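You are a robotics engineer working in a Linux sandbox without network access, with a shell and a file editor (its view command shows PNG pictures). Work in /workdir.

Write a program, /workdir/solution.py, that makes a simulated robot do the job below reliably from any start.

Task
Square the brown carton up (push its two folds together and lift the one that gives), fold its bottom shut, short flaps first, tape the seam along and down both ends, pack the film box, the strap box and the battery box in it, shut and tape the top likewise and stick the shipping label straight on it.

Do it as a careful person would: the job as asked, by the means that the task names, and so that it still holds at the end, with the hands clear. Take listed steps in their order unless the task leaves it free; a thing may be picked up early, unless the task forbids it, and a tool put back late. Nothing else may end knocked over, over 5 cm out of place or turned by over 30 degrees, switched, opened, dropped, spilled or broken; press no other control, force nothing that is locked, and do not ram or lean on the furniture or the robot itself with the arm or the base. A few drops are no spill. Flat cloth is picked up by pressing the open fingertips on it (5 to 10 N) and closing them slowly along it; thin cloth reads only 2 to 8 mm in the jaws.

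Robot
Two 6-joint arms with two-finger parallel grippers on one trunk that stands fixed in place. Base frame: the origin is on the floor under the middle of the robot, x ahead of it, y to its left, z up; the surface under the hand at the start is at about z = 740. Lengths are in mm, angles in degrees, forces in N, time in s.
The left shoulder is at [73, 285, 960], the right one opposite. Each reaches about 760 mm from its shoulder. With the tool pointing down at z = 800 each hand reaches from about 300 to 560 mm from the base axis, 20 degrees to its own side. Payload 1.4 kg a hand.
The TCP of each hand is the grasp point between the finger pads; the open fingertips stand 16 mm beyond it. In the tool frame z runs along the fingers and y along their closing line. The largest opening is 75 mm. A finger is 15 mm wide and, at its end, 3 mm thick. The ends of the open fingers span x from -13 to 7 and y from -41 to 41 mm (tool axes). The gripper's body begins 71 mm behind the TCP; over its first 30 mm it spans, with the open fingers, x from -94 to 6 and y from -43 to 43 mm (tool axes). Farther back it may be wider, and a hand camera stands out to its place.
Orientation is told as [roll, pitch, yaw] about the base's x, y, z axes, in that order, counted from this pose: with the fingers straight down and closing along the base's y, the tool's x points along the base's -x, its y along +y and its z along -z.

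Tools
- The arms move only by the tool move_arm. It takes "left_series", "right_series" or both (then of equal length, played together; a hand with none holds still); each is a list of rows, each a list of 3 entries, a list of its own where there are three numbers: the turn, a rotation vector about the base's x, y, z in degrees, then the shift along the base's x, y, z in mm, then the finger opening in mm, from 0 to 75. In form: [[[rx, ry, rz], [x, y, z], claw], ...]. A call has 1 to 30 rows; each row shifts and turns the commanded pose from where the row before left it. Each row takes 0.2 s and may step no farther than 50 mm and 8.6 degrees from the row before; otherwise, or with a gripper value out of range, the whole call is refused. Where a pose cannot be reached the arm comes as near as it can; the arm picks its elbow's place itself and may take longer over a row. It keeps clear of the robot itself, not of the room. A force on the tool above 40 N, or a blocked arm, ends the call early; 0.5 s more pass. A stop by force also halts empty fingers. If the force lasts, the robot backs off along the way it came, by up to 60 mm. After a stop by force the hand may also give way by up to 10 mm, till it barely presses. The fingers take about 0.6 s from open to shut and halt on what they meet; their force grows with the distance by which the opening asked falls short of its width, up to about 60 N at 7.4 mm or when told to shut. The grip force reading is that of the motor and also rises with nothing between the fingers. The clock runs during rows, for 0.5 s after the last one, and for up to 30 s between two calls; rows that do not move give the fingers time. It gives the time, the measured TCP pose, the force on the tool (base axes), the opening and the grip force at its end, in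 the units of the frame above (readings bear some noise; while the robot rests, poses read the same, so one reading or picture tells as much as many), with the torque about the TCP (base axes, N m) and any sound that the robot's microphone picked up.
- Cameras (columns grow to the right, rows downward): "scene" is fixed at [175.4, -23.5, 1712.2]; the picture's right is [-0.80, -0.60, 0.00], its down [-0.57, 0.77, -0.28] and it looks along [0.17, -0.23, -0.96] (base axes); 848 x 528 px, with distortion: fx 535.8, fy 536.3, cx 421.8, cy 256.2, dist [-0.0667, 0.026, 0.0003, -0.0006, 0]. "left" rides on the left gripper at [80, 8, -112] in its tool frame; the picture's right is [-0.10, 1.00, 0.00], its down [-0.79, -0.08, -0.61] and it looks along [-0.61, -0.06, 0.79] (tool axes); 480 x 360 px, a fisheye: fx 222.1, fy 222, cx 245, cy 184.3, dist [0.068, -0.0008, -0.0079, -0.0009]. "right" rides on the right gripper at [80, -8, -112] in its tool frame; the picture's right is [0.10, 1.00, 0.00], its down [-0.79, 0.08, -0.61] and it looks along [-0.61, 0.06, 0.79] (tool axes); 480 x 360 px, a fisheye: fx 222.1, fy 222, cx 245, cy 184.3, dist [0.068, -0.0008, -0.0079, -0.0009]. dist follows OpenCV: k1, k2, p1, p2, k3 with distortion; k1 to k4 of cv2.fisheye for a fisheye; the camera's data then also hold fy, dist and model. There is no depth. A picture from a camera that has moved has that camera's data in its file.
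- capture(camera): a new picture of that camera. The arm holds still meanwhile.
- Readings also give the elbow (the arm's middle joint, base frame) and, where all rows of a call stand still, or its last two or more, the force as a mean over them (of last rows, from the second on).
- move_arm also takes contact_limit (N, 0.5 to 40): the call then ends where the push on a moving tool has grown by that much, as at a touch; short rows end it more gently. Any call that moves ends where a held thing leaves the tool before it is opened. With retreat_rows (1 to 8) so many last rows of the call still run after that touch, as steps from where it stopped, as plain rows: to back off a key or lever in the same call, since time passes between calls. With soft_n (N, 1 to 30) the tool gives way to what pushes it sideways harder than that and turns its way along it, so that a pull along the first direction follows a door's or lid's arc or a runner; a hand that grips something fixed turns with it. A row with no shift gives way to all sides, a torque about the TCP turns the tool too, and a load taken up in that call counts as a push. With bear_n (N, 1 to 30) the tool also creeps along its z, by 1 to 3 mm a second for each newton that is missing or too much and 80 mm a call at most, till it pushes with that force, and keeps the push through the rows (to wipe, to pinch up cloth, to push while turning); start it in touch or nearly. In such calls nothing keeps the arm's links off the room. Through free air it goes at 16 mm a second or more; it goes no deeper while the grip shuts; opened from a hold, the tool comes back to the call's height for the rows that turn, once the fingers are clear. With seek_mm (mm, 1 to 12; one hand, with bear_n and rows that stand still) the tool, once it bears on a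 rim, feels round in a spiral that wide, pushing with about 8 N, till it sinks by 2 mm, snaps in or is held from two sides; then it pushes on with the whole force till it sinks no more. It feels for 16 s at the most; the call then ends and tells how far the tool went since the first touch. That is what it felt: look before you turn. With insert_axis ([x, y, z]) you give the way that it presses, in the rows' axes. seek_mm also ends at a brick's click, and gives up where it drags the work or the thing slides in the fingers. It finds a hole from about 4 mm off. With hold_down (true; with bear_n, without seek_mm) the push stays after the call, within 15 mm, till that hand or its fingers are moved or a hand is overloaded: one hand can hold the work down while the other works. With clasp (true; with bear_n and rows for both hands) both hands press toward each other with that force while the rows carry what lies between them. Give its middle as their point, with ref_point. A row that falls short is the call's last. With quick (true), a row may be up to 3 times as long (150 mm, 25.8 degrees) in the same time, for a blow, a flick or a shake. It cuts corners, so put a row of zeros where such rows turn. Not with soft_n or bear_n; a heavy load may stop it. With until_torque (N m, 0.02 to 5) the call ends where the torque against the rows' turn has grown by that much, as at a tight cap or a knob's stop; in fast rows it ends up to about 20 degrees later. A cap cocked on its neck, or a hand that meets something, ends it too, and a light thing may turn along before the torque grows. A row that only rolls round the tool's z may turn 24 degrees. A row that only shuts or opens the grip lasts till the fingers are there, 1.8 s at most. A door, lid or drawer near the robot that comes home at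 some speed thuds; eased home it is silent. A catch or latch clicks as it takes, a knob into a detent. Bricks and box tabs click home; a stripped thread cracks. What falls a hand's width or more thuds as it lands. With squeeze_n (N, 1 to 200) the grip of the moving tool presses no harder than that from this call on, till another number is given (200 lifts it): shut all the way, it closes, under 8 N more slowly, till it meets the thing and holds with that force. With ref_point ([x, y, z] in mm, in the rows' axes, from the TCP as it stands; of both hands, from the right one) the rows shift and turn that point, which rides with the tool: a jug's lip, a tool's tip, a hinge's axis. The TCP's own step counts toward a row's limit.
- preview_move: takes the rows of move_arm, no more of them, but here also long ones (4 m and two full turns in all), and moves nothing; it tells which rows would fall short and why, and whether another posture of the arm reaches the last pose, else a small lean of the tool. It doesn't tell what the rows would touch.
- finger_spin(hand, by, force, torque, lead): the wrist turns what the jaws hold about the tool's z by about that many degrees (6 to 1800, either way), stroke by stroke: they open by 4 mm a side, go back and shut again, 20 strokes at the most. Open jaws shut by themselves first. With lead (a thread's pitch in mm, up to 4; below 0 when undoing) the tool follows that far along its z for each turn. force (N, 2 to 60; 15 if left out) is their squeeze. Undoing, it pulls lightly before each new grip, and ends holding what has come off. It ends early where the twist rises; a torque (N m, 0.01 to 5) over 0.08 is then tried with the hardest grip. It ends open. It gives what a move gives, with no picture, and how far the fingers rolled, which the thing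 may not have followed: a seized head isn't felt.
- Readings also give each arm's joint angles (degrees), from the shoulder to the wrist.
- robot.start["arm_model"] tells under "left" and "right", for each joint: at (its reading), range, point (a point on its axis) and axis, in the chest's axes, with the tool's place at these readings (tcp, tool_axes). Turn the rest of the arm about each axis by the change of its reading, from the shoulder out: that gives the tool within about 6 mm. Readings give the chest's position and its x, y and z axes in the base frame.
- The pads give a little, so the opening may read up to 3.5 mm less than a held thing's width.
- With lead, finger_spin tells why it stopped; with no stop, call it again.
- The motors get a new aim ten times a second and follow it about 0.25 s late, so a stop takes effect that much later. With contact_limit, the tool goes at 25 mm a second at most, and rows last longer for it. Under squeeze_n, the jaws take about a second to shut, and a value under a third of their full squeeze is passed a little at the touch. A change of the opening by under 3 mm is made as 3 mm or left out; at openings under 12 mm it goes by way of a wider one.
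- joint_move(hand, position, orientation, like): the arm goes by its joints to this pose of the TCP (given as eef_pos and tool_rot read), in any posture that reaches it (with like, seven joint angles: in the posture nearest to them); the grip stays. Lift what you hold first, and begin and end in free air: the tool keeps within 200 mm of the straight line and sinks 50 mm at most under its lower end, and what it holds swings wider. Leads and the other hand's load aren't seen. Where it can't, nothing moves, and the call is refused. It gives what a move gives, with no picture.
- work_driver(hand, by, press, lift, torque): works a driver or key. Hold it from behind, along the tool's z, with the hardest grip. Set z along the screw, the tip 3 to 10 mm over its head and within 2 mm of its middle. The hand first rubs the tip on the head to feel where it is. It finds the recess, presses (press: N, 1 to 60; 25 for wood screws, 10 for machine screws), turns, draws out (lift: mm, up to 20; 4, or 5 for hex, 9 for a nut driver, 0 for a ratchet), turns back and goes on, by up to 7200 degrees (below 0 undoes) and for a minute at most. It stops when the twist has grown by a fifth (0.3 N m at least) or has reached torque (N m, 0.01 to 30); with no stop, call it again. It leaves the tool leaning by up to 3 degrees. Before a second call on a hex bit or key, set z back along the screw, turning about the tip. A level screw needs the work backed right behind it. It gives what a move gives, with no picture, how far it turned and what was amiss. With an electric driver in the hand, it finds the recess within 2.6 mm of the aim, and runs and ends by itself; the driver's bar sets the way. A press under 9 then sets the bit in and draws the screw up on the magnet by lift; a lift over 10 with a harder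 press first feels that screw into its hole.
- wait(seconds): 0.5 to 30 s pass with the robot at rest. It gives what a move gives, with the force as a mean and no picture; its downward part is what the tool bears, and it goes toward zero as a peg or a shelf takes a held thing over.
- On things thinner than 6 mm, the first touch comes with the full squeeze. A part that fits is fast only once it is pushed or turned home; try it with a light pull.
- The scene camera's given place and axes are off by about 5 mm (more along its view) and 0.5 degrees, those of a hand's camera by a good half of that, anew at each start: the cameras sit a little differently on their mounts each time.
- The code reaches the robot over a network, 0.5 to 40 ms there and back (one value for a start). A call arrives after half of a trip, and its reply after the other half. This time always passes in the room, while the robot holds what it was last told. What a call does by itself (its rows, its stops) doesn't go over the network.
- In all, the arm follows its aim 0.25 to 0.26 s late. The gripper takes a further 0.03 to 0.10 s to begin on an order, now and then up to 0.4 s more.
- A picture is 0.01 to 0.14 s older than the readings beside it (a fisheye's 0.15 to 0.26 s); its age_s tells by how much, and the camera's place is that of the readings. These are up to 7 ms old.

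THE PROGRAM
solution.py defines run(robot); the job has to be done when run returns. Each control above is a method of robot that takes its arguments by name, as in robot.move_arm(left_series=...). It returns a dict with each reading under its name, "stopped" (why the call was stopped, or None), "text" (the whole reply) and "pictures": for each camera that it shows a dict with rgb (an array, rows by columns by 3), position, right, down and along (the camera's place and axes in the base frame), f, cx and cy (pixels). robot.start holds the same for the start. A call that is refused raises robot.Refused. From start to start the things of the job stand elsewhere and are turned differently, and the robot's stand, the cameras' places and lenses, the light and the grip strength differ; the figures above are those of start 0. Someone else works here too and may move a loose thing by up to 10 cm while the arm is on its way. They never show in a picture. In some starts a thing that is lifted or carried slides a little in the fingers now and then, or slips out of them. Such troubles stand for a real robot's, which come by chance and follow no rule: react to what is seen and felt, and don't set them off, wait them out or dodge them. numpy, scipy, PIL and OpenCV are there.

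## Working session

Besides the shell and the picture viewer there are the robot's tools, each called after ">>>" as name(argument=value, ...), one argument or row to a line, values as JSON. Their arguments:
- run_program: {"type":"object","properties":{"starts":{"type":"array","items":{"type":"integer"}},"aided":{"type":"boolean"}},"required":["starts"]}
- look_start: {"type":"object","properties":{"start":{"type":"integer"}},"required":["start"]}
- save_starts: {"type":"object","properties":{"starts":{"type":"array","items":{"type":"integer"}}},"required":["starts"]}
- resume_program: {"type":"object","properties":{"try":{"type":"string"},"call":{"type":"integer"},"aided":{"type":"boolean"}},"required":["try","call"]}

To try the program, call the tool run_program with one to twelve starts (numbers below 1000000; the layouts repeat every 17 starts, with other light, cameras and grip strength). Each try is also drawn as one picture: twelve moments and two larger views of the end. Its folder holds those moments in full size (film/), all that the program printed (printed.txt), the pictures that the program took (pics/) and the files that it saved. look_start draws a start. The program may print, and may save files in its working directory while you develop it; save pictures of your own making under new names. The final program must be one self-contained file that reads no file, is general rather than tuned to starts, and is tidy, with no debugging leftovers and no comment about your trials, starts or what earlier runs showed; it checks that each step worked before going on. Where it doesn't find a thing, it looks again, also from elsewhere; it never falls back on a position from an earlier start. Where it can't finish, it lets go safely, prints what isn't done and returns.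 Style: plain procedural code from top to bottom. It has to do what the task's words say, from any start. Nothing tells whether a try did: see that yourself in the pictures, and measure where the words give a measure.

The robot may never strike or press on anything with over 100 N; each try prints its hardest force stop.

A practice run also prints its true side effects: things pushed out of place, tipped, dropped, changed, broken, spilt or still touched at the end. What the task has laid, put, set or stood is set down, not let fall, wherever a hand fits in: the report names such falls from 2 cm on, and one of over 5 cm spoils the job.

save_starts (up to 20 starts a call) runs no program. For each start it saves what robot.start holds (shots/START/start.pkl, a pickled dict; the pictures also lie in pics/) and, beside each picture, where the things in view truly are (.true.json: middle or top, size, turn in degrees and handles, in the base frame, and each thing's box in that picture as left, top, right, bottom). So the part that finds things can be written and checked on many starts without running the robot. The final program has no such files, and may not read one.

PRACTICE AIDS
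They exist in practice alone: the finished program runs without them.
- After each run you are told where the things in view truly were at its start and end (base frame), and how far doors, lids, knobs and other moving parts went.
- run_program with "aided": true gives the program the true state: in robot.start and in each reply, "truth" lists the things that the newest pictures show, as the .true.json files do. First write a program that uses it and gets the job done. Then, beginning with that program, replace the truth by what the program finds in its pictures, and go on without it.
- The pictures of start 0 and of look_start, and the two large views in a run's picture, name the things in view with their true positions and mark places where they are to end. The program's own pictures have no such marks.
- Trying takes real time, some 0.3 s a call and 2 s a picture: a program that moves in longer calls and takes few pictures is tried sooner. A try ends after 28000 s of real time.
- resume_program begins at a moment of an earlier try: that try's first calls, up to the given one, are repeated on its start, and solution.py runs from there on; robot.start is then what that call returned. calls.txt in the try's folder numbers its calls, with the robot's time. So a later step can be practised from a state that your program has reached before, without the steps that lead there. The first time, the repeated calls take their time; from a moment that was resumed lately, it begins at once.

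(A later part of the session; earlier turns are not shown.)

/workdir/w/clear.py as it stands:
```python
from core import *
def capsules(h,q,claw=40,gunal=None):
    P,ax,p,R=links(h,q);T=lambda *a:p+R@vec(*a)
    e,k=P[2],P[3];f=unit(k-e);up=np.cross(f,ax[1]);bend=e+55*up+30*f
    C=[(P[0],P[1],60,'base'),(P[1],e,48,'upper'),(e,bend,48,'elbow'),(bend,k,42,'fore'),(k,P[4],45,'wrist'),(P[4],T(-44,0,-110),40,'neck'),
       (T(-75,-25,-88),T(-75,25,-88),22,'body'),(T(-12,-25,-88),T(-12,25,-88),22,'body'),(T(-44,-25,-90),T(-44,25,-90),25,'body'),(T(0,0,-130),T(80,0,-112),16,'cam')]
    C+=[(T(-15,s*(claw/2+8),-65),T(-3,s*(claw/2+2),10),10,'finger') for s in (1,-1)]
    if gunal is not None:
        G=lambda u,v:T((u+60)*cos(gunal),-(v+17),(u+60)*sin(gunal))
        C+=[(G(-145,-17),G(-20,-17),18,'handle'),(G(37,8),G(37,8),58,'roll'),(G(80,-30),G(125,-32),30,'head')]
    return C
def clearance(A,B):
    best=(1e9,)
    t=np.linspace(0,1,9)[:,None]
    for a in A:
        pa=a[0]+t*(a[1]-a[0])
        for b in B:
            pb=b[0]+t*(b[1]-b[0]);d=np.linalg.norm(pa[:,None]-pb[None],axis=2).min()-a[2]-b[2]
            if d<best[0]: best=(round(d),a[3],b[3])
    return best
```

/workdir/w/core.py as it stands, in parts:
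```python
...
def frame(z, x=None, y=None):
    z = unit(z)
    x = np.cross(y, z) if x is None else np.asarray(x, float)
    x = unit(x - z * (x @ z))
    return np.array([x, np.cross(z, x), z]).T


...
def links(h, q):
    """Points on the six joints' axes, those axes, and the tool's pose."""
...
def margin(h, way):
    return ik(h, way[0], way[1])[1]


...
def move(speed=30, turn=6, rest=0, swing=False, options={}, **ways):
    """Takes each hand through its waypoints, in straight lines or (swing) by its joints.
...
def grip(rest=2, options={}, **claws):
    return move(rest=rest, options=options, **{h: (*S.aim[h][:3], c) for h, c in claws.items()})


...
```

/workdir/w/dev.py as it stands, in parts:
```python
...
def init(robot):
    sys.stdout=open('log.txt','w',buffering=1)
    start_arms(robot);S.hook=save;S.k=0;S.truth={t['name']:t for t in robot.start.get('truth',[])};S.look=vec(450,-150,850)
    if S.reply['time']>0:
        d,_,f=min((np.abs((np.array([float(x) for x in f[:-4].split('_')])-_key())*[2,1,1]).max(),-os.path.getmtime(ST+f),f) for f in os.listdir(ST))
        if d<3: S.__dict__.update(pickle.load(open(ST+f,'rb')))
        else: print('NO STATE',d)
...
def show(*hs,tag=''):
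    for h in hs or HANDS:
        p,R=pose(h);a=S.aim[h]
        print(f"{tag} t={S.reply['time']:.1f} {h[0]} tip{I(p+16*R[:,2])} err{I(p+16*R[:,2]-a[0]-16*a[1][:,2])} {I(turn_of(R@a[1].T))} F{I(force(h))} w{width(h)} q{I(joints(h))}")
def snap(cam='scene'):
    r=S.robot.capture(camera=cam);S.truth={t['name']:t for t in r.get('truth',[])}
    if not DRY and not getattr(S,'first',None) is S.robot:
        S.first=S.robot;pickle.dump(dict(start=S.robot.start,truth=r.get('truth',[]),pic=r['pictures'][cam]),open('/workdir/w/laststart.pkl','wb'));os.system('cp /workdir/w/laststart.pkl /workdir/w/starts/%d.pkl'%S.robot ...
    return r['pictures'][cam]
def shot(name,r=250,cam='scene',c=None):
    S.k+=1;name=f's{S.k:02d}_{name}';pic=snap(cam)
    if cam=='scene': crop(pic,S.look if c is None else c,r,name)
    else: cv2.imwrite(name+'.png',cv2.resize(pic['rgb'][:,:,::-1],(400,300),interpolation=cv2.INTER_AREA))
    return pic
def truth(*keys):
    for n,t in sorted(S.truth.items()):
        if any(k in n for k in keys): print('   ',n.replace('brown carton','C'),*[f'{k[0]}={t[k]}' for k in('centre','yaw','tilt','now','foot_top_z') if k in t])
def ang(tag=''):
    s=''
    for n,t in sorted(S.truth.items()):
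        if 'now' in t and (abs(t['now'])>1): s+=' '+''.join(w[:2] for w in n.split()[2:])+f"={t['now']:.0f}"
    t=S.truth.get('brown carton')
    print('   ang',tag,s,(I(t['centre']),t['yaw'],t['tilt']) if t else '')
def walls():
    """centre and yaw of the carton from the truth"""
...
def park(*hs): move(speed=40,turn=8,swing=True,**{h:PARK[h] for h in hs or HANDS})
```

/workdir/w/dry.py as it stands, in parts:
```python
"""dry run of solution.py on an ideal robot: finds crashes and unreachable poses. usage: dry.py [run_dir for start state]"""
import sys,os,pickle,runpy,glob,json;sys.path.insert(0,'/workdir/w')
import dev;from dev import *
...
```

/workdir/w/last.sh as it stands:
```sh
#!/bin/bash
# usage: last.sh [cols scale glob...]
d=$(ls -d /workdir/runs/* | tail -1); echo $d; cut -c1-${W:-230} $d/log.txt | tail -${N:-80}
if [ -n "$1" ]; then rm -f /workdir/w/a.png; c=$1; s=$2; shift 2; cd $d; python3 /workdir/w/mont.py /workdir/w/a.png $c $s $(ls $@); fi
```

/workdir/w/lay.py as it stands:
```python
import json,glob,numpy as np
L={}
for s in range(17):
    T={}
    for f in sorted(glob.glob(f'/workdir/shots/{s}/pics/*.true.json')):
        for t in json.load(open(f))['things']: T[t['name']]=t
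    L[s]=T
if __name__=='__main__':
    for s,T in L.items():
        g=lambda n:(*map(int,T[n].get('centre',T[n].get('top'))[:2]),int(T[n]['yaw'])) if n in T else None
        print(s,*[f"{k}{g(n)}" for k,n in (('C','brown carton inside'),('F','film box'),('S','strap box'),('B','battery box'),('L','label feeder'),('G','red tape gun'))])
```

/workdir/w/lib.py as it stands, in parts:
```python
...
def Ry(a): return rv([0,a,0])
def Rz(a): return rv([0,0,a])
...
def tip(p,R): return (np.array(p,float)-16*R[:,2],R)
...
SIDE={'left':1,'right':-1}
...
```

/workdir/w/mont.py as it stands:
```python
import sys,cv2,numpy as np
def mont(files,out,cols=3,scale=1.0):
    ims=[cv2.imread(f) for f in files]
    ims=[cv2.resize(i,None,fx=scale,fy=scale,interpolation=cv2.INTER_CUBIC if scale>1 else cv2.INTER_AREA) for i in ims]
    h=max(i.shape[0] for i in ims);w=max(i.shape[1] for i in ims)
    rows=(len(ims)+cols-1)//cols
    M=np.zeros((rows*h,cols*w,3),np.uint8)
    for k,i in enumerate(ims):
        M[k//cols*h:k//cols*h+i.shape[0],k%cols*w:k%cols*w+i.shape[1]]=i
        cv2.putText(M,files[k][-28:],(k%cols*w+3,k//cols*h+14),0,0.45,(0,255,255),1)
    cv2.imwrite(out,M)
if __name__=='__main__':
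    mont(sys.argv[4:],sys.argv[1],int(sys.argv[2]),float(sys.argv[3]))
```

View /workdir/start0/pics/000_scene.png

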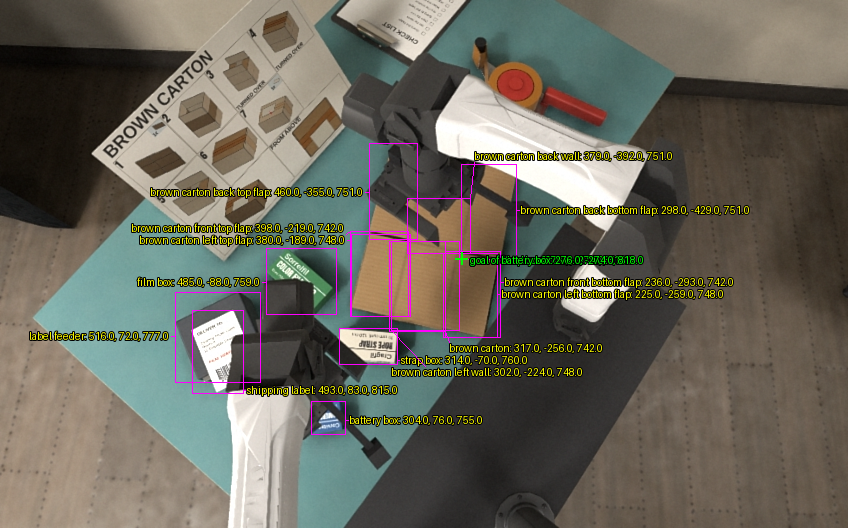

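```bash
cd /workdir; python3 w/lay.py; ls runs/049_start15; ls runs/049_start15/*/ | head -60; tail -5 runs/049_start15/calls.txt | cut -c1-200; cat runs/049_start15/log.txt | cut -c1-200; cat shots/0/pics/000_scene.true.json | head -c 5000
```

```text
0 C(276, -274, -66) F(485, -88, 177) S(314, -70, 33) B(304, 76, 45) L(516, 72, -116) GNone
1 C(447, -258, -110) F(607, -103, -176) S(463, -73, 5) B(518, 119, 5) LNone GNone
2 C(405, -255, -90) F(575, -94, 159) S(371, -16, -1) B(455, 103, -18) L(581, 50, -90) GNone
3 C(413, -163, -97) F(540, 37, -99) S(375, 62, 147) B(533, 206, 91) LNone GNone
4 C(385, -94, -87) F(505, 111, 12) S(359, 144, 35) B(299, 252, -76) L(528, 310, -73) GNone
5 C(316, -230, -78) F(563, -100, -13) S(355, -21, -143) B(267, 148, -52) L(521, 151, -104) G(414, -616, 10)
6 C(355, -205, -90) F(585, -34, -140) S(379, -10, -82) B(251, 42, 142) L(531, 100, -90) G(414, -616, 10)
7 C(346, -141, -86) F(529, 60, 175) S(367, 78, 55) B(363, 308, 100) L(525, 237, -72) GNone
8 C(430, -156, -91) F(542, 49, -7) S(399, 57, -156) B(361, 163, -52) L(555, 211, -103) GNone
9 C(245, -83, -90) F(482, 106, 173) S(348, 175, 11) B(359, 276, -166) L(485, 224, -96) GNone
10 C(502, -240, -102) F(609, -36, 20) S(468, -23, 150) B(440, 110, 75) LNone GNone
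11 C(400, -152, -58) F(347, 106, 178) S(571, 90, -21) B(434, 312, 160) L(594, 246, -67) G(464, -516, 10)
12 C(345, -283, -107) F(430, -77, -96) S(286, -63, 106) B(329, 142, -158) L(554, 50, -89) GNone
13 C(534, -248, -114) F(681, -52, -22) S(413, -71, -21) B(387, 47, 114) L(537, 128, -69) GNone
14 C(229, -120, -89) F(427, 43, -26) S(277, 97, -101) B(266, 263, 172) L(451, 252, -116) GNone
15 C(466, -91, -99) F(684, 59, 25) S(438, 132, -30) B(488, 291, -56) L(676, 196, -80) GNone
16 C(348, -61, -90) F(590, 92, 1) S(390, 107, -8) B(395, 232, 62) L(562, 227, -56) GNone
calls.txt
film
film.png
log.txt
pics
printed.txt
s01_a.png
s02_b.png
s03_c.png
s04_d.png
s05_e.png
s06_l.png
solution.py
runs/049_start15/film/:
00_146s.png
01_147s.png
02_167s.png
03_170s.png
04_181s.png
05_190s.png
06_204s.png
07_210s.png
08_218s.png
09_220s.png
10_235s.png
11_246s.png

runs/049_start15/pics/:
105_scene.json
105_scene.png
117_scene.json
117_scene.png
125_scene.json
125_scene.png
132_scene.json
132_scene.png
134_scene.json
134_scene.png
138_scene.json
138_scene.png
140_scene.json
140_scene.png
142_scene.json
142_scene.png
153_left.json
153_left.png
119 235.1 s move_arm
120 239.1 s move_arm
121 242.6 s move_arm
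122 246.1 s move_arm
123 246.1 s capture
carton [432 -152 866] 2
turn 18
 t=156.6 r tip[508 -539 749] err[-3 2 -5] [1 -1 -2] F[1 0 2] w75.0 q[-38 55 80 39 75 117]
 t=160.2 r tip[513 -543 751] err[1 -2 -3] [1 -2 -2] F[2 -1 3] w21.9 q[-38 55 80 38 75 118]
 t=162.9 r tip[508 -540 875] err[-3 1 -8] [2 -1 -2] F[0 2 -8] w21.9 q[-38 45 68 62 74 118]
 t=170.3 l tip[438 -105 920] err[5 2 -5] [1 -1 -1] F[2 -1 16] w54.3 q[42 38 71 35 70 -28]
   ang   babofl=89 bawa=93 frbofl=90 lebofl=90 lewa=87 ribofl=90 riwa=87 ('[359 -151 866]', -88.0, 90)
 t=178.3 roller [429 -295 872] psi 117 F [0 1 -1] T [-0.06, 0.17, -0.08] w 21.9 [-34 -10 132 -12 48 14] []
 t=180.6 roller [430 -266 873] psi 117 F [5 -11 -3] T [-1.0, -0.02, -0.1] w 21.9 [-30 -13 136 -15 51 17] []
(144, 'finger', 'head')
 t=184.3 roller [436 -250 950] psi 107 F [0 0 -9] T [0.04, -0.09, 0.06] w 21.9 [-18 -23 121 6 65 12] ['heard: rip, rip']
 t=190.2 roller [435 -142 932] psi 82 F [-2 -4 -3] T [0.05, -0.12, 0.07] w 21.9 [36 -15 113 9 124 2] ['heard: rip, rip, rip']
(7, 'body', 'roll')
   ang   babofl=89 batofl=3 bawa=92 frbofl=90 lebofl=90 lewa=88 ribofl=90 riwa=88 ('[360 -151 866]', -88.0, 90)
 t=205.0 roller [421 -48 929] psi 36 F [-3 -10 -2] T [-0.4, 0.1, -0.03] w 21.9 [68 31 81 3 159 -32] ['heard: rip']
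   ang   babofl=89 batofl=2 bawa=92 frbofl=90 lebofl=90 lewa=88 ribofl=90 riwa=88 ('[359 -151 866]', -88.0, 90)
 t=210.5 roller [420 -8 878] psi 10 F [0 0 -1] T [0.35, 0.12, -0.01] w 21.9 [73 66 61 -26 168 -70] []
   ang   babofl=89 batofl=2 bawa=92 frbofl=90 lebofl=90 lewa=88 ribofl=90 ('[359 -151 866]', -88.0, 90)
arch ((56, 'fore', 'elbow'), 30, -50, -40, 50)
 t=214.7 l tip[387 -105 1073] err[-6 -1 -16] [3 2 -1] F[-5 4 -3] w0.0 q[51 6 99 7 91 0]
(58, 'base', 'wrist')
 t=216.7 l tip[386 -105 938] err[-7 -1 -11] [1 1 -1] F[-7 8 -3] w0.0 q[51 39 61 52 90 0]
(39, 'upper', 'fore')
 t=218.2 l tip[384 -100 920] err[-9 4 4] [1 2 -1] F[1 0 20] w0.0 q[51 38 66 48 90 0]
(42, 'upper', 'fore')
   ang   babofl=89 batofl=4 bawa=92 frbofl=90 frtofl=-1 lebofl=90 lewa=88 ribofl=90 riwa=88 ('[361 -151 866]', -88.0, 90)
 t=219.7 roller [419 -28 870] psi 9 F [2 15 -8] T [0.63, 0.13, 0.1] w 21.9 [72 62 70 -31 168 -70] ['heard: rip']
 t=219.7 l tip[389 -103 920] err[-4 0 4] [0 1 -1] F[-2 -1 14] w0.0 q[51 38 67 46 90 0]
(53, 'upper', 'wrist')
   ang   babofl=89 batofl=3 bawa=92 frbofl=90 frtofl=-3 lebofl=90 lewa=88 ribofl=90 riwa=88 ('[365 -157 866]', -89.0, 90)
 t=221.4 roller [423 -27 851] psi 12 F [-1 4 -1] T [0.48, 0.08, 0.16] w 21.9 [72 63 71 -34 167 -68] []
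   ang   babofl=89 batofl=3 bawa=92 frbofl=90 frtofl=-3 lebofl=90 lewa=88 ribofl=90 riwa=88 ('[365 -157 866]', -89.0, 90)
 t=222.5 roller [422 -10 860] psi 11 F [-4 -13 -1] T [0.45, 0.03, -0.07] w 21.9 [72 66 63 -30 168 -70] []
 t=230.8 roller [420 -8 831] psi 26 F [3 11 -8] T [0.36, 0.03, -0.07] w 21.9 [71 55 71 -11 164 -41] []
 t=232.9 roller [420 -4 833] psi 41 F [4 10 -5] T [0.38, -0.01, -0.08] w 21.9 [68 41 81 -3 158 -23] []
 t=235.1 roller [422 -3 836] psi 56 F [2 7 -4] T [0.33, -0.01, -0.06] w 21.9 [64 27 93 -3 150 -10] []
 t=239.1 roller [424 7 1022] psi 92 F [-1 1 -9] T [0.1, -0.04, -0.05] w 21.9 [47 1 79 28 125 13] ['heard: snap']
   ang   babofl=89 batofl=1 bawa=92 frbofl=90 lebofl=90 lewa=88 ribofl=90 ('[360 -153 866]', -89.0, 90)
{"time_s": 0.0, "things": [{"name": "brown carton", "centre": [317.0, -256.0, 742.0], "size": [220.0, 101.0, 4.0], "yaw": -66.0, "tilt": 0, "foot_top_z": [740.0, 743.0], "box": [389, 241, 445, 331]}, {"name": "film box", "centre": [485.0, -88.0, 759.0], "size": [114.0, 56.0, 38.0], "yaw": 177.0, "tilt": 0, "foot_top_z": [740.0, 778.0], "box": [266, 248, 336, 314]}, {"name": "brown carton inside", "top": [276.0, -274.0, 818.0], "size": [208.0, 138.0], "yaw": -66.0}, {"name": "strap box", "centre": [314.0, -70.0, 760.0], "size": [100.0, 50.0, 40.0], "yaw": 33.0, "tilt": 0, "foot_top_z": [740.0, 780.0], "box": [339, 328, 397, 364]}, {"name": "battery box", "centre": [304.0, 76.0, 755.0], "size": [76.0, 48.0, 30.0], "yaw": 45.0, "tilt": 0, "foot_top_z": [740.0, 770.0], "box": [311, 401, 345, 434]}, {"name": "shipping label", "centre": [493.0, 83.0, 815.0], "size": [76.0, 114.0, 0.0], "yaw": -116.0, "tilt": 0, "foot_top_z": [814.0, 816.0], "box": [192, 310, 243, 393]}, {"name": "brown carton left wall", "centre": [302.0, -224.0, 748.0],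 "moves": "turns", "axis": [-0.91, -0.41, 0.0], "pivot": [334.0, -292.0, 749.0], "now": 2.0, "shut_open": [90.0, 0.0], "box": [391, 241, 459, 330]}, {"name": "brown carton left bottom flap", "centre": [225.0, -259.0, 748.0], "handles": [[208.0, -293.0, 749.0]], "moves": "turns", "axis": [0.41, -0.91, 0.03], "pivot": [260.0, -243.0, 748.0], "now": 0.0, "shut_open": [90.0, 0.0], "box": [443, 253, 497, 337]}, {"name": "brown carton front bottom flap", "centre": [236.0, -293.0, 742.0], "handles": [[194.0, -273.0, 742.0]], "moves": "turns", "axis": [-0.41, 0.91, 0.0], "pivot": [271.0, -277.0, 742.0], "now": 0.0, "shut_open": [90.0, 0.0], "box": [445, 251, 500, 337]}, {"name": "brown carton left top flap", "centre": [380.0, -189.0, 748.0], "handles": [[407.0, -176.0, 748.0]], "moves": "turns", "axis": [-0.41, 0.91, -0.03], "pivot": [345.0, -204.0, 748.0], "now": 0.0, "shut_open": [90.0, 0.0], "box": [351, 234, 410, 316]}, {"name": "brown carton front top flap", "centre": [398.0, -219.0, 742.0], "handles": [[425.0, -207.0, 742.0]], "moves": "turns", "axis": [0.41, -0.91, 0.0], "pivot": [363.0, -235.0, 742.0], "now": 0.0, "shut_open": [90.0, 0.0], "box": [350, 231, 408, 316]}, {"name": "label feeder", "centre": [516.0, 72.0, 777.0], "size": [120.0, 118.0, 75.0], "yaw": -116.0, "tilt": 0, "foot_top_z": [740.0, 815.0], "box": [175, 292, 260, 382]}, {"name": "brown carton back wall", "centre": [379.0, -392.0, 751.0], "moves": "turns", "axis": [-0.91, -0.41, 0.0], "pivot": [425.0, -492.0, 749.0], "now": 178.0, "shut_open": [90.0, 0.0], "box": [407, 198, 470, 253]}, {"name": "brown carton back bottom flap", "centre": [298.0, -429.0, 751.0], "handles": [[286.0, -474.0, 751.0]], "moves": "turns", "axis": [0.41, -0.91, 0.0], "pivot": [333.0, -413.0, 751.0], "now": 0.0, "shut_open": [90.0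, 0.0], "box": [461, 164, 516, 259]}, {"name": "brown carton back top flap", "centre": [460.0, -355.0, 751.0], "handles": [[487.0, -343.0, 751.0]], "moves": "turns", "axis": [-0.41, 0.91, 0.0], "pivot": [425.0, -371.0, 751.0], "now": 0.0, "shut_open": [90.0, 0.0], "box": [369, 143, 417, 239]}]}
```

```bash
cd /workdir; cat >> w/st.py <<'EOF'
def putgun():
    p,R=S.gun
    move(swing=True,right=at(p+130*UP,R))
    move(speed=15,right=at(p+15*UP,R),rest=1)
    S.load['right']=None
    move(speed=8,right=at(p,R),rest=1);show('right')
    grip(3,right=60)
    move(speed=20,right=at(p+120*UP,R))
def claspR(h,yaw,a,beta):
    return Rz(yaw)@Ry(a)@frame(vec(0,-SIDE[h]*cos(beta),-sin(beta)),x=(-1,0,0))
def quarter(c,yaw,c2,yaw2,F=7,span=88):
    """c, c2: middle of the end walls before and after"""
    path=[]
    for k in range(9):
        t=k/8;p=c+(c2-c)*t;a=span*t
        low=(126*cos(a)+79*sin(a)) if c[2]>840 else 79*cos(a)+53*sin(a)
        if k: p[2]=TABLE+low+(22 if k<8 else 12)
        path.append((p,yaw+(yaw2-yaw)*t,a))
    def T(h,p,yaw,a,b,out=0,F=0):
        e=Rz(yaw)@vec(0,SIDE[h],0)
        return tip(p+(114+out)*e,claspR(h,yaw,a,b),-F*e,0)
    hold={}
    for h in HANDS:
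        m,b,a0=max((min(margin(h,T(h,p,y,a0+a,b)) for p,y,a in path[::2]),b,a0) for b in (45,50,55,60) for a0 in range(-80,-50,2))
        hold[h]=(b,a0);print(h,round(m),b,a0)
    def both(p,yaw,a,out=0,F=0): return {h:T(h,p,yaw,hold[h][1]+a,hold[h][0],out,F) for h in HANDS}
    move(swing=True,**both(c+130*UP,yaw,15,50))
    move(speed=20,**both(c,yaw,0,30));move(speed=8,rest=2,**both(c,yaw,0,0,F));show();shot('clasp')
    for part in (path[1:5],path[5:]):
        W=[both(*w,0,F) for w in part]
        move(speed=15,turn=4,**{h:[w[h] for w in W] for h in HANDS});show();shot('turn');ang()
    move(speed=6,rest=1,**both(c2-3*UP,yaw2,span,0,F));show()
    move(speed=8,rest=1,**both(c2,yaw2,span,25))
    move(speed=20,**both(c2+40*UP,yaw2,span-30,60));shot('stood');ang()
EOF
cat > solution.py <<'EOF'
import sys; sys.path.insert(0,'/workdir/w')
from st import *
def run(robot):
    init(robot);snap()
    c,yaw=walls();S.look=c
    move(swing=True,left=at((330,250,1050),rpy(0,-40,-20),claw=0))
    putgun();snap();truth('gun')
    c2=vec(470,-170,819)
    quarter(c,yaw,c2,0)
    c,yaw=walls() or (c2,0)
    quarter(vec(c[0],c[1],819),yaw,vec(420,-190,795),0)
    park();shot('end');walls();truth('carton','gun')
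EOF
python3 w/dry.py
```

```text
Traceback (most recent call last):
  File "/workdir/w/dry.py", line 22, in <module>
    try: runpy.run_path('/workdir/solution.py')['run'](Robot())
         ~~~~~~~~~~~~~~~~~~~~~~~~~~~~~~~~~~~~~~~~~~~~~^^^^^^^^^
  File "/workdir/solution.py", line 7, in run
    putgun();snap();truth('gun')
    ~~~~~~^^
  File "/workdir/w/st.py", line 37, in putgun
    p,R=S.gun
        ^^^^^
AttributeError: 'State' object has no attribute 'gun'
```

>>> resume_program(
  try="049_start15",
  call=123,
  aided=true,
)

```text
start 15: the program ran to its end; ended at 301 s after 34 calls; force stops 0; side effects: none; picture: runs/050_start15/film.png
truly, at the start (base frame, mm): film box middle [684.0, 59.0, 759.0], turned 25.0 degrees; brown carton inside top [466.0, -91.0, 818.0], turned -99.0 degrees; strap box middle [438.0, 132.0, 760.0], turned -30.0 degrees; battery box middle [488.0, 291.0, 755.0], turned -56.0 degrees; shipping label middle [651.0, 192.0, 815.0], turned -80.0 degrees; brown carton front bottom flap middle [422.0, -84.0, 742.0], turned to 0.0 degrees (shut 90.0, open 0.0); brown carton left bottom flap middle [432.0, -50.0, 748.0], turned to 0.0 degrees (shut 90.0, open 0.0); brown carton back bottom flap middle [398.0, -232.0, 751.0], turned to 0.0 degrees (shut 90.0, open 0.0); brown carton right bottom flap middle [397.0, -268.0, 744.0], turned to -0.0 degrees (shut 90.0, open 0.0); brown carton left wall middle [516.0, -64.0, 748.0], turned to 2.0 degrees (shut 90.0, open 0.0); brown carton back wall middle [486.0, -246.0, 751.0], turned to 178.0 degrees (shut 90.0, open 0.0); brown carton right wall middle [481.0, -281.0, 744.0], turned to 2.0 degrees (shut 90.0, open 0.0); brown carton left top flap middle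 [599.0, -77.0, 748.0], turned to 0.0 degrees (shut 90.0, open 0.0); brown carton front top flap middle [598.0, -113.0, 742.0], turned to 0.0 degrees (shut 90.0, open 0.0); label feeder middle [676.0, 196.0, 777.0], turned -80.0 degrees; brown carton back top flap middle [574.0, -261.0, 751.0], turned to 0.0 degrees (shut 90.0, open 0.0)
truly, at the end (base frame, mm): brown carton middle [494.0, -186.0, 792.0], turned -92.0 degrees; film box middle [684.0, 59.0, 759.0], turned 25.0 degrees; brown carton inside top [416.0, -183.0, 749.0], turned -92.0 degrees; strap box middle [438.0, 132.0, 760.0], turned -30.0 degrees; battery box middle [488.0, 291.0, 755.0], turned -56.0 degrees; shipping label middle [651.0, 192.0, 815.0], turned -80.0 degrees; brown carton right top flap middle [415.0, -299.0, 878.0], turned to -0.0 degrees (shut 90.0, open 0.0); brown carton right wall middle [413.0, -299.0, 794.0], turned to 87.5 degrees (shut 90.0, open 0.0); brown carton back top flap middle [342.0, -187.0, 884.0], turned to 1.2 degrees (shut 90.0, open 0.0); brown carton left top flap middle [422.0, -75.0, 878.0], turned to 0.0 degrees (shut 90.0, open 0.0); brown carton back wall middle [340.0, -187.0, 795.0], turned to 92.5 degrees (shut 90.0, open 0.0); brown carton front top flap middle [496.0, -186.0, 881.0], turned to -0.8 degrees (shut 90.0, open 0.0); red tape gun middle [549.0, -501.0, 769.0], turned 29.0 degrees; brown carton left wall middle [421.0, -75.0, 794.0], turned to 87.5 degrees (shut 90.0, open 0.0); brown carton back bottom flap middle [378.0, -189.0, 743.0], turned to 89.1 degrees (shut 90.0, open 0.0); brown carton front bottom flap middle [455.0, -185.0, 742.0], turned to 90.3 degrees (shut 90.0, open 0.0)
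truly, parts that move: brown carton front bottom flap turns from 90 (shut) to 0 (open) degrees: 0 at the start, 0 to 90.3 on the way, 90.3 at the end; brown carton left bottom flap turns from 90 (shut) to 0 (open) degrees: 0 at the start, 0 to 90 on the way, 89.9 at the end; brown carton back bottom flap turns from 90 (shut) to 0 (open) degrees: 0 at the start, 0 to 89.3 on the way, 89.1 at the end; brown carton right bottom flap turns from 90 (shut) to 0 (open) degrees: -0 at the start, -0 to 90.5 on the way, 89.9 at the end; brown carton left wall turns from 90 (shut) to 0 (open) degrees: 2 at the start, 2 to 87.6 on the way, 87.5 at the end; brown carton back wall turns from 90 (shut) to 0 (open) degrees: 178 at the start, 92.4 to 178 on the way, 92.5 at the end; brown carton right wall turns from 90 (shut) to 0 (open) degrees: 2 at the start, 2 to 87.6 on the way, 87.5 at the end; brown carton left top flap turns from 90 (shut) to 0 (open) degrees: 0 at the start, 0 to 0 on the way, 0 at the end
```

```bash
cd /workdir; w/last.sh 5 0.8 's*.png'
```

```text
/workdir/runs/050_start15
carton [437 -156 866] 1
 t=257.9 r tip[507 -541 754] err[-5 0 0] [1 -1 -2] F[-2 -1 4] w21.9 q[-38 54 80 40 76 117]
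    red tape gun c=[549.0, -501.0, 769.0] y=29.0 t=0 f=[740.0, 798.0]
left 15 45 -76
right 6 60 -80
 t=271.5 l tip[432 -48 869] err[-4 -4 3] [0 0 -3] F[-4 12 4] w0.0 q[39 32 137 -70 82 9]
 t=271.5 r tip[430 -267 854] err[-8 0 -12] [1 3 0] F[1 -10 4] w0.0 q[-15 24 162 -80 45 -3]
 t=274.5 l tip[453 -51 900] err[0 0 -8] [1 0 -1] F[-7 10 -1] w0.0 q[32 28 102 2 66 28]
 t=274.5 r tip[450 -270 903] err[-4 4 -4] [1 1 1] F[-5 -6 -2] w0.0 q[-11 12 115 25 53 -11]
   ang   babofl=89 bawa=93 frbofl=90 lebofl=90 lewa=88 ribofl=90 riwa=88 ('[435 -160 963]', -88.0, 165)
 t=277.5 l tip[472 -58 827] err[2 1 -8] [0 0 -1] F[-14 11 1] w0.0 q[26 70 41 56 46 34]
 t=277.5 r tip[471 -276 840] err[1 5 5] [2 1 -1] F[-12 -5 1] w0.0 q[-9 60 52 82 60 -9]
   ang   babofl=89 batofl=1 bawa=93 frbofl=90 lebofl=90 lewa=88 ribofl=90 riwa=88 ('[473 -163 895]', -89.0, 180)
 t=279.0 l tip[470 -59 826] err[0 -1 10] [-2 1 -1] F[1 8 6] w0.0 q[25 71 42 55 43 35]
 t=279.0 r tip[467 -278 824] err[-3 4 8] [1 1 -1] F[1 -8 6] w0.0 q[-9 60 55 78 61 -8]
   ang   babofl=89 bawa=92 frbofl=90 lebofl=90 lewa=88 ribofl=90 riwa=88 ('[471 -163 895]', -89.0, 180)
carton [471 -166 818] 1
left 28 45 -66
right 13 50 -78
 t=288.6 l tip[472 -56 826] err[3 -1 7] [-1 -1 -2] F[-4 12 4] w0.0 q[36 42 124 -61 78 14]
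 t=288.6 r tip[461 -274 811] err[-12 4 -8] [1 3 2] F[1 -10 3] w0.0 q[-19 40 144 -72 29 -9]
 t=291.5 l tip[449 -67 851] err[5 0 -5] [0 -1 -1] F[-7 10 1] w0.0 q[32 37 97 3 63 33]
 t=291.5 r tip[441 -286 850] err[-6 3 -6] [1 1 1] F[-7 -4 0] w0.0 q[-17 25 113 26 41 -23]
   ang   babofl=89 batofl=1 bawa=92 frbofl=90 lebofl=90 lewa=88 ribofl=90 riwa=88 ('[507 -173 893]', -89.0, 135)
 t=294.4 l tip[425 -78 803] err[5 0 -5] [-1 -2 -1] F[-12 10 2] w0.0 q[29 68 53 48 42 41]
 t=294.4 r tip[417 -297 808] err[-3 4 0] [1 1 -1] F[-8 -4 2] w0.0 q[-16 57 71 75 53 -18]
   ang   babofl=89 batofl=1 bawa=92 frbofl=90 lebofl=90 lewa=88 ribofl=90 riwa=88 ('[494 -186 795]', -91.0, 91)
 t=295.8 l tip[422 -78 793] err[2 0 1] [-2 1 -1] F[-3 8 3] w0.0 q[28 70 54 47 39 41]
 t=295.8 r tip[415 -297 793] err[-5 5 1] [1 2 -1] F[0 -7 3] w0.0 q[-15 58 72 73 54 -18]
   ang   batofl=1 bawa=92 lebofl=90 lewa=88 ribofl=90 riwa=88 ('[494 -186 792]', -92.0, 89)
carton [417 -187 794] -2
    C c=[494.0, -186.0, 792.0] y=-92.0 t=89 f=[742.0, 843.0]
    C back bottom flap c=[378.0, -189.0, 743.0] n=89.1
    C back top flap c=[342.0, -187.0, 884.0] n=1.2
    C back wall c=[340.0, -187.0, 795.0] n=92.5
    C front top flap c=[496.0, -186.0, 881.0] n=-0.8
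    C inside y=-92.0
    C left top flap c=[422.0, -75.0, 878.0] n=0.0
    C left wall c=[421.0, -75.0, 794.0] n=87.5
    C right bottom flap c=[412.0, -260.0, 747.0] n=89.9
    C right top flap c=[415.0, -299.0, 878.0] n=-0.0
    C right wall c=[413.0, -299.0, 794.0] n=87.5
    red tape gun c=[549.0, -501.0, 769.0] y=29.0 t=0 f=[740.0, 798.0]
```

View /workdir/w/a.png

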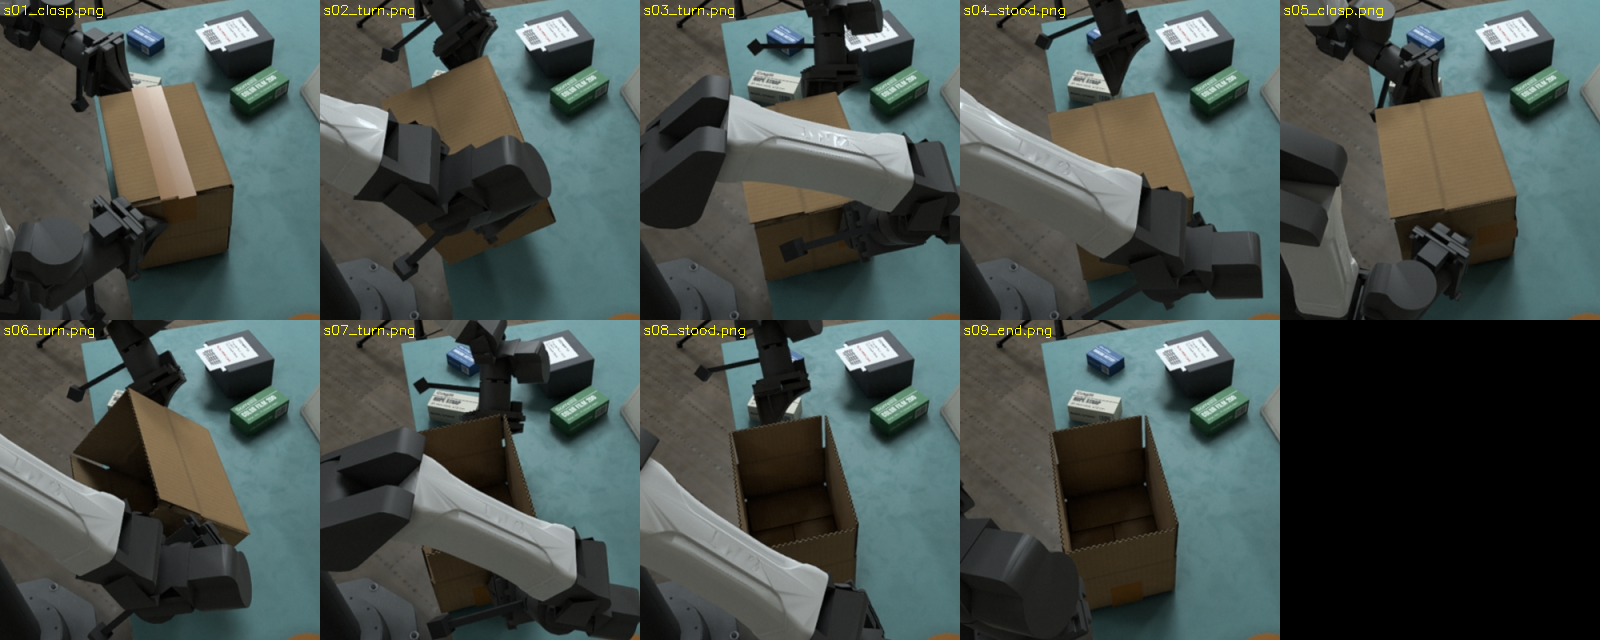

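```bash
cd /workdir
tail -2 runs/050_start15/calls.txt
cat >> w/st.py <<'EOF'
# ---------------- boxes
SIZE={'film box':vec(114,56,38),'strap box':vec(100,50,40),'battery box':vec(76,48,30)}
HAND=np.array([(x,y,z,r) for x,y,z,r in [(-3,39,8,6),(-3,-39,8,6),(-15,39,-25,10),(-15,-39,-25,10),(80,0,-112,20),(40,0,-122,8),(-44,0,-130,40),(-44,0,-166,45)]+[(x,y,-88,18) for x in (-78,-44,-10) for y in (-27,27)]],float)
def room(h,way,blocks):
    p,R=way[:2];q,m=ik(h,p,R);P=np.vstack([p+HAND[:,:3]@R.T,links(h,q)[0][3]]);r=np.r_[HAND[:,3],48]
    d=[100.]
    for c,yaw,size in blocks:
        L=abs((P-vec(c[0],c[1],TABLE+size[2]/2))@Rz(yaw))-size/2
        d.append((np.linalg.norm(np.maximum(L,0),axis=1)-r).min())
    return min(min(d),2*m)
def boxgrasp(c,yaw,size,lean=0,off=0,up=0,claw=None):
    """the camera is on the side of the box's direction yaw; lean>0 points the fingers away from the camera"""
    u=Rz(yaw)@vec(1,0,0)
    return at(vec(c[0],c[1],TABLE+size[2]-6+up)+off*u,frame(-UP*cos(lean)-u*sin(lean),x=u),claw=claw)
def pick(h,c,yaw,size,lean,off):
    G=lambda up,claw=None:boxgrasp(c,yaw,size,lean,off,up,claw)
    move(swing=True,**{h:G(120,75)});move(speed=15,rest=1,**{h:G(0)});show(h)
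    grip(3,**{h:size[1]-12});show(h)
    move(speed=15,**{h:G(60)})
def boxes():
    return {n:(vec(*S.truth[n]['centre']),S.truth[n]['yaw']) for n in SIZE if n in S.truth}
def fetch(name,B,fixed):
    size=SIZE[name];c,yaw=B[name];off=22*(name=='battery box')
    blocks=fixed+[(*B[n],SIZE[n]) for n in B if n!=name]
    def score(h,c,yaw,lean,off): return min(room(h,boxgrasp(c,yaw,size,lean,off,up),blocks) for up in (0,60))
    direct=lambda c,yaw:max((score('right',c,y,0,off),y) for y in (yaw,yaw+180))
    m,y=direct(c,yaw);print(name,'direct',round(m))
    if m<10:
        m,h,y,lean=max((min(score(h,c,y,lean,0),25)-abs(lean)/10,h,y,lean) for h in HANDS for y in (yaw,yaw+180) for lean in (-45,-30,-15,0,15,30,45))
        print('via',round(m),h,y,lean)
        def free(c2,y2):
            P=vec(*c2,0)+np.array([[a*size[0]/2,b*size[1]/2,0] for a in(-1,0,1) for b in(-1,1)])@Rz(y2).T
            return min(np.linalg.norm(np.maximum(abs((P-vec(k[0],k[1],0))@Rz(ky))-s/2,0),axis=1).min() for k,ky,s in blocks)
        spots=[(x,yy,y2) for x in range(400,540,30) for yy in range(-60,160,30) for y2 in range(0,360,30) if free((x,yy),y2)>25]
        m,x,yy,y2=max((min(score(h,(x,yy),y2,lean,0),direct((x,yy),y2)[0]),x,yy,y2) for x,yy,y2 in spots);print('to',round(m),x,yy,y2)
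        pick(h,c,y,size,lean,0)
        G=lambda up,claw=None:boxgrasp((x,yy),y2,size,lean,0,up,claw)
        move(speed=20,**{h:boxgrasp(c,y,size,lean,0,100)});move(swing=True,**{h:G(100)});move(speed=12,rest=1,**{h:G(-2)});show(h)
        grip(2,**{h:75});move(speed=20,**{h:G(120)})
        if h=='left': park('left')
        snap();c,yaw=boxes().get(name,(vec(x,yy,0),y2));print(c,yaw);m,y=direct(c,yaw)
    pick('right',c,y,size,0,off)
def pack(name,c,yaw):
    size=SIZE[name];Z=Rz(yaw);W=lambda x,y,z:vec(c[0],c[1],0)+Z@vec(x,y,z)
    if name=='battery box':
        R=rpy(0,0,yaw);z=788+size[2]-6
        ways=[at(W(-38,0,975),R),at(W(-38,0,z+30),R),at(W(-36,0,z-1),R)]
    else:
        s=1 if name=='film box' else -1;z=748+size[2]-6+7
        R=lambda roll:Z@Ry(-s*roll)@rpy(0,0,90)
        ways=[at(W(0,-12,975),R(0)),at(W(15*s,-12,850),R(6)),at(W(30*s,-6,822),R(12)),at(W(38*s,2,815),R(14)),at(W(38*s,2,z-1),R(14))]
    p,Q=S.aim['right'][:2]
    move(speed=25,right=at(vec(p[0],p[1],975),Q));move(swing=True,right=ways[0]);shot('over')
    move(speed=10,rest=1,right=ways[1:]);show('right');shot('in');ang()
    grip(2,right=size[1]+10)
    move(speed=15,right=ways[-2::-1]);snap();truth(name);ang()
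EOF
cat > solution.py <<'EOF'
import sys; sys.path.insert(0,'/workdir/w')
from st import *
def run(robot):
    init(robot);snap()
    c,yaw=walls();S.look=c+vec(0,60,0);B=boxes();f=S.truth['label feeder']
    fixed=[(c,yaw,vec(158,228,179)),(f['centre'],f['yaw'],vec(120,165,76))]
    for n in SIZE:
        fetch(n,B,fixed);del B[n]
        pack(n,c,yaw)
    park();shot('end');walls();truth('box')
EOF
```

```text
156 300.9 s move_arm
157 300.9 s capture
```

>>> resume_program(
  try="050_start15",
  call=157,
  aided=true,
)

```text
start 15: the program crashed; ended at 301 s after 1 calls; force stops 0; side effects: none; picture: runs/051_start15/film.png
truly, at the start (base frame, mm): film box middle [684.0, 59.0, 759.0], turned 25.0 degrees; brown carton inside top [466.0, -91.0, 818.0], turned -99.0 degrees; strap box middle [438.0, 132.0, 760.0], turned -30.0 degrees; battery box middle [488.0, 291.0, 755.0], turned -56.0 degrees; shipping label middle [651.0, 192.0, 815.0], turned -80.0 degrees; brown carton front bottom flap middle [422.0, -84.0, 742.0], turned to 0.0 degrees (shut 90.0, open 0.0); brown carton left bottom flap middle [432.0, -50.0, 748.0], turned to 0.0 degrees (shut 90.0, open 0.0); brown carton back bottom flap middle [398.0, -232.0, 751.0], turned to 0.0 degrees (shut 90.0, open 0.0); brown carton right bottom flap middle [397.0, -268.0, 744.0], turned to -0.0 degrees (shut 90.0, open 0.0); brown carton left wall middle [516.0, -64.0, 748.0], turned to 2.0 degrees (shut 90.0, open 0.0); brown carton back wall middle [486.0, -246.0, 751.0], turned to 178.0 degrees (shut 90.0, open 0.0); brown carton right wall middle [481.0, -281.0, 744.0], turned to 2.0 degrees (shut 90.0, open 0.0); brown carton left top flap middle [599.0, -77.0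, 748.0], turned to 0.0 degrees (shut 90.0, open 0.0); brown carton front top flap middle [598.0, -113.0, 742.0], turned to 0.0 degrees (shut 90.0, open 0.0); label feeder middle [676.0, 196.0, 777.0], turned -80.0 degrees; brown carton back top flap middle [574.0, -261.0, 751.0], turned to 0.0 degrees (shut 90.0, open 0.0)
truly, at the end (base frame, mm): brown carton middle [494.0, -186.0, 792.0], turned -92.0 degrees; film box middle [684.0, 59.0, 759.0], turned 25.0 degrees; brown carton inside top [416.0, -183.0, 749.0], turned -92.0 degrees; strap box middle [438.0, 132.0, 760.0], turned -30.0 degrees; battery box middle [488.0, 291.0, 755.0], turned -56.0 degrees; shipping label middle [651.0, 192.0, 815.0], turned -80.0 degrees; brown carton right top flap middle [415.0, -299.0, 878.0], turned to -0.0 degrees (shut 90.0, open 0.0); brown carton right wall middle [413.0, -299.0, 794.0], turned to 87.5 degrees (shut 90.0, open 0.0); brown carton back top flap middle [342.0, -187.0, 884.0], turned to 1.2 degrees (shut 90.0, open 0.0); brown carton left top flap middle [422.0, -75.0, 878.0], turned to 0.0 degrees (shut 90.0, open 0.0); brown carton back wall middle [340.0, -187.0, 795.0], turned to 92.5 degrees (shut 90.0, open 0.0); brown carton front top flap middle [496.0, -186.0, 881.0], turned to -0.8 degrees (shut 90.0, open 0.0); red tape gun middle [549.0, -501.0, 769.0], turned 29.0 degrees; brown carton left wall middle [421.0, -75.0, 794.0], turned to 87.5 degrees (shut 90.0, open 0.0); brown carton back bottom flap middle [378.0, -189.0, 743.0], turned to 89.1 degrees (shut 90.0, open 0.0); brown carton front bottom flap middle [455.0, -185.0, 742.0], turned to 90.3 degrees (shut 90.0, open 0.0)
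truly, parts that move: brown carton front bottom flap turns from 90 (shut) to 0 (open) degrees: 0 at the start, 0 to 90.3 on the way, 90.3 at the end; brown carton left bottom flap turns from 90 (shut) to 0 (open) degrees: 0 at the start, 0 to 90 on the way, 89.9 at the end; brown carton back bottom flap turns from 90 (shut) to 0 (open) degrees: 0 at the start, 0 to 89.2 on the way, 89.1 at the end; brown carton right bottom flap turns from 90 (shut) to 0 (open) degrees: -0 at the start, -0 to -0 on the way, -0 at the end; brown carton left wall turns from 90 (shut) to 0 (open) degrees: 2 at the start, 2 to 87.5 on the way, 87.5 at the end; brown carton back wall turns from 90 (shut) to 0 (open) degrees: 178 at the start, 92.5 to 178 on the way, 92.5 at the end; brown carton right wall turns from 90 (shut) to 0 (open) degrees: 2 at the start, 2 to 87.5 on the way, 87.5 at the end; brown carton left top flap turns from 90 (shut) to 0 (open) degrees: 0 at the start, 0 to 0 on the way, 0 at the end
Traceback (most recent call last):
  File "solution.py", line 5, in run
    c,yaw=walls();S.look=c+vec(0,60,0);B=boxes();f=S.truth['label feeder']
                                                   ~~~~~~~^^^^^^^^^^^^^^^^
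KeyError: 'label feeder'
```

```bash
cd /workdir; w/last.sh 4 1 's*.png'
```

```text
/workdir/runs/051_start15
carton [417 -187 794] -2ls: cannot access 's*.png': No such file or directory
Traceback (most recent call last):
  File "/workdir/w/mont.py", line 13, in <module>
    mont(sys.argv[4:],sys.argv[1],int(sys.argv[2]),float(sys.argv[3]))
    ~~~~^^^^^^^^^^^^^^^^^^^^^^^^^^^^^^^^^^^^^^^^^^^^^^^^^^^^^^^^^^^^^^
  File "/workdir/w/mont.py", line 5, in mont
    h=max(i.shape[0] for i in ims);w=max(i.shape[1] for i in ims)
ValueError: max() iterable argument is empty
```

View /workdir/w/a.png

```text
The path /workdir/w/a.png does not exist. Please provide a valid path.
```

```bash
cd /workdir; sed -i "s/f=S.truth\['label feeder'\]/f=dict(centre=(676,196),yaw=-80)/" solution.py; time python3 w/dry.py; cat /tmp/dry/log.txt | grep -E "direct|via|to "
```

```text
UNREACH left [684.  59. 892.] [  32.   81.   14.   57.  126. -133.]
UNREACH left [684.  59. 772.] [  32.   94.   14.   44.  126. -133.]
UNREACH left [684.  59. 772.] [  32.   94.   14.   44.  126. -133.]
UNREACH left [684.  59. 832.] [  32.   87.   14.   50.  126. -133.]
UNREACH left [684.  59. 872.] [  32.   83.   14.   55.  126. -133.]
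UNREACH right [684.  59. 892.] [  30.   75.   14.   91.   90. -175.]
UNREACH right [684.  59. 772.] [  30.   85.   14.   81.   90. -175.]
UNREACH right [684.  59. 772.] [  30.   85.   14.   81.   90. -175.]
UNREACH right [684.  59. 832.] [  30.   80.   14.   86.   90. -175.]
UNREACH right [684.  59. 975.] [  30.   69.   14.   98.   90. -175.]
UNREACH right [438. 132. 894.] [ 53.  72.  14.  94.  90. -97.]
UNREACH right [438. 132. 774.] [ 53.  84.  14.  82.  90. -97.]
UNREACH right [438. 132. 774.] [ 53.  84.  14.  82.  90. -97.]
UNREACH right [438. 132. 834.] [ 53.  78.  14.  88.  90. -97.]
UNREACH right [438. 132. 975.] [ 53.  65.  14. 101.  90. -97.]
UNREACH right [476. 309. 884.] [ 52.  77.  14.  89.  90. 108.]
UNREACH right [476. 309. 764.] [ 52.  86.  14.  80.  90. 108.]
UNREACH right [476. 309. 764.] [ 52.  86.  14.  80.  90. 108.]
UNREACH right [476. 309. 824.] [ 52.  82.  14.  85.  90. 108.]
UNREACH right [476. 309. 975.] [ 52.  70.  14.  96.  90. 108.]
dry ok
film box direct -239
via -34 left 25.0 -45
to -18 400 30 240
strap box direct -68
via 25 left 150.0 0
to 39 400 60 150
battery box direct -310
via 25 left 124.0 0
to 42 400 30 180
real	0m1.564s
user	0m1.720s
sys	0m0.043s
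```

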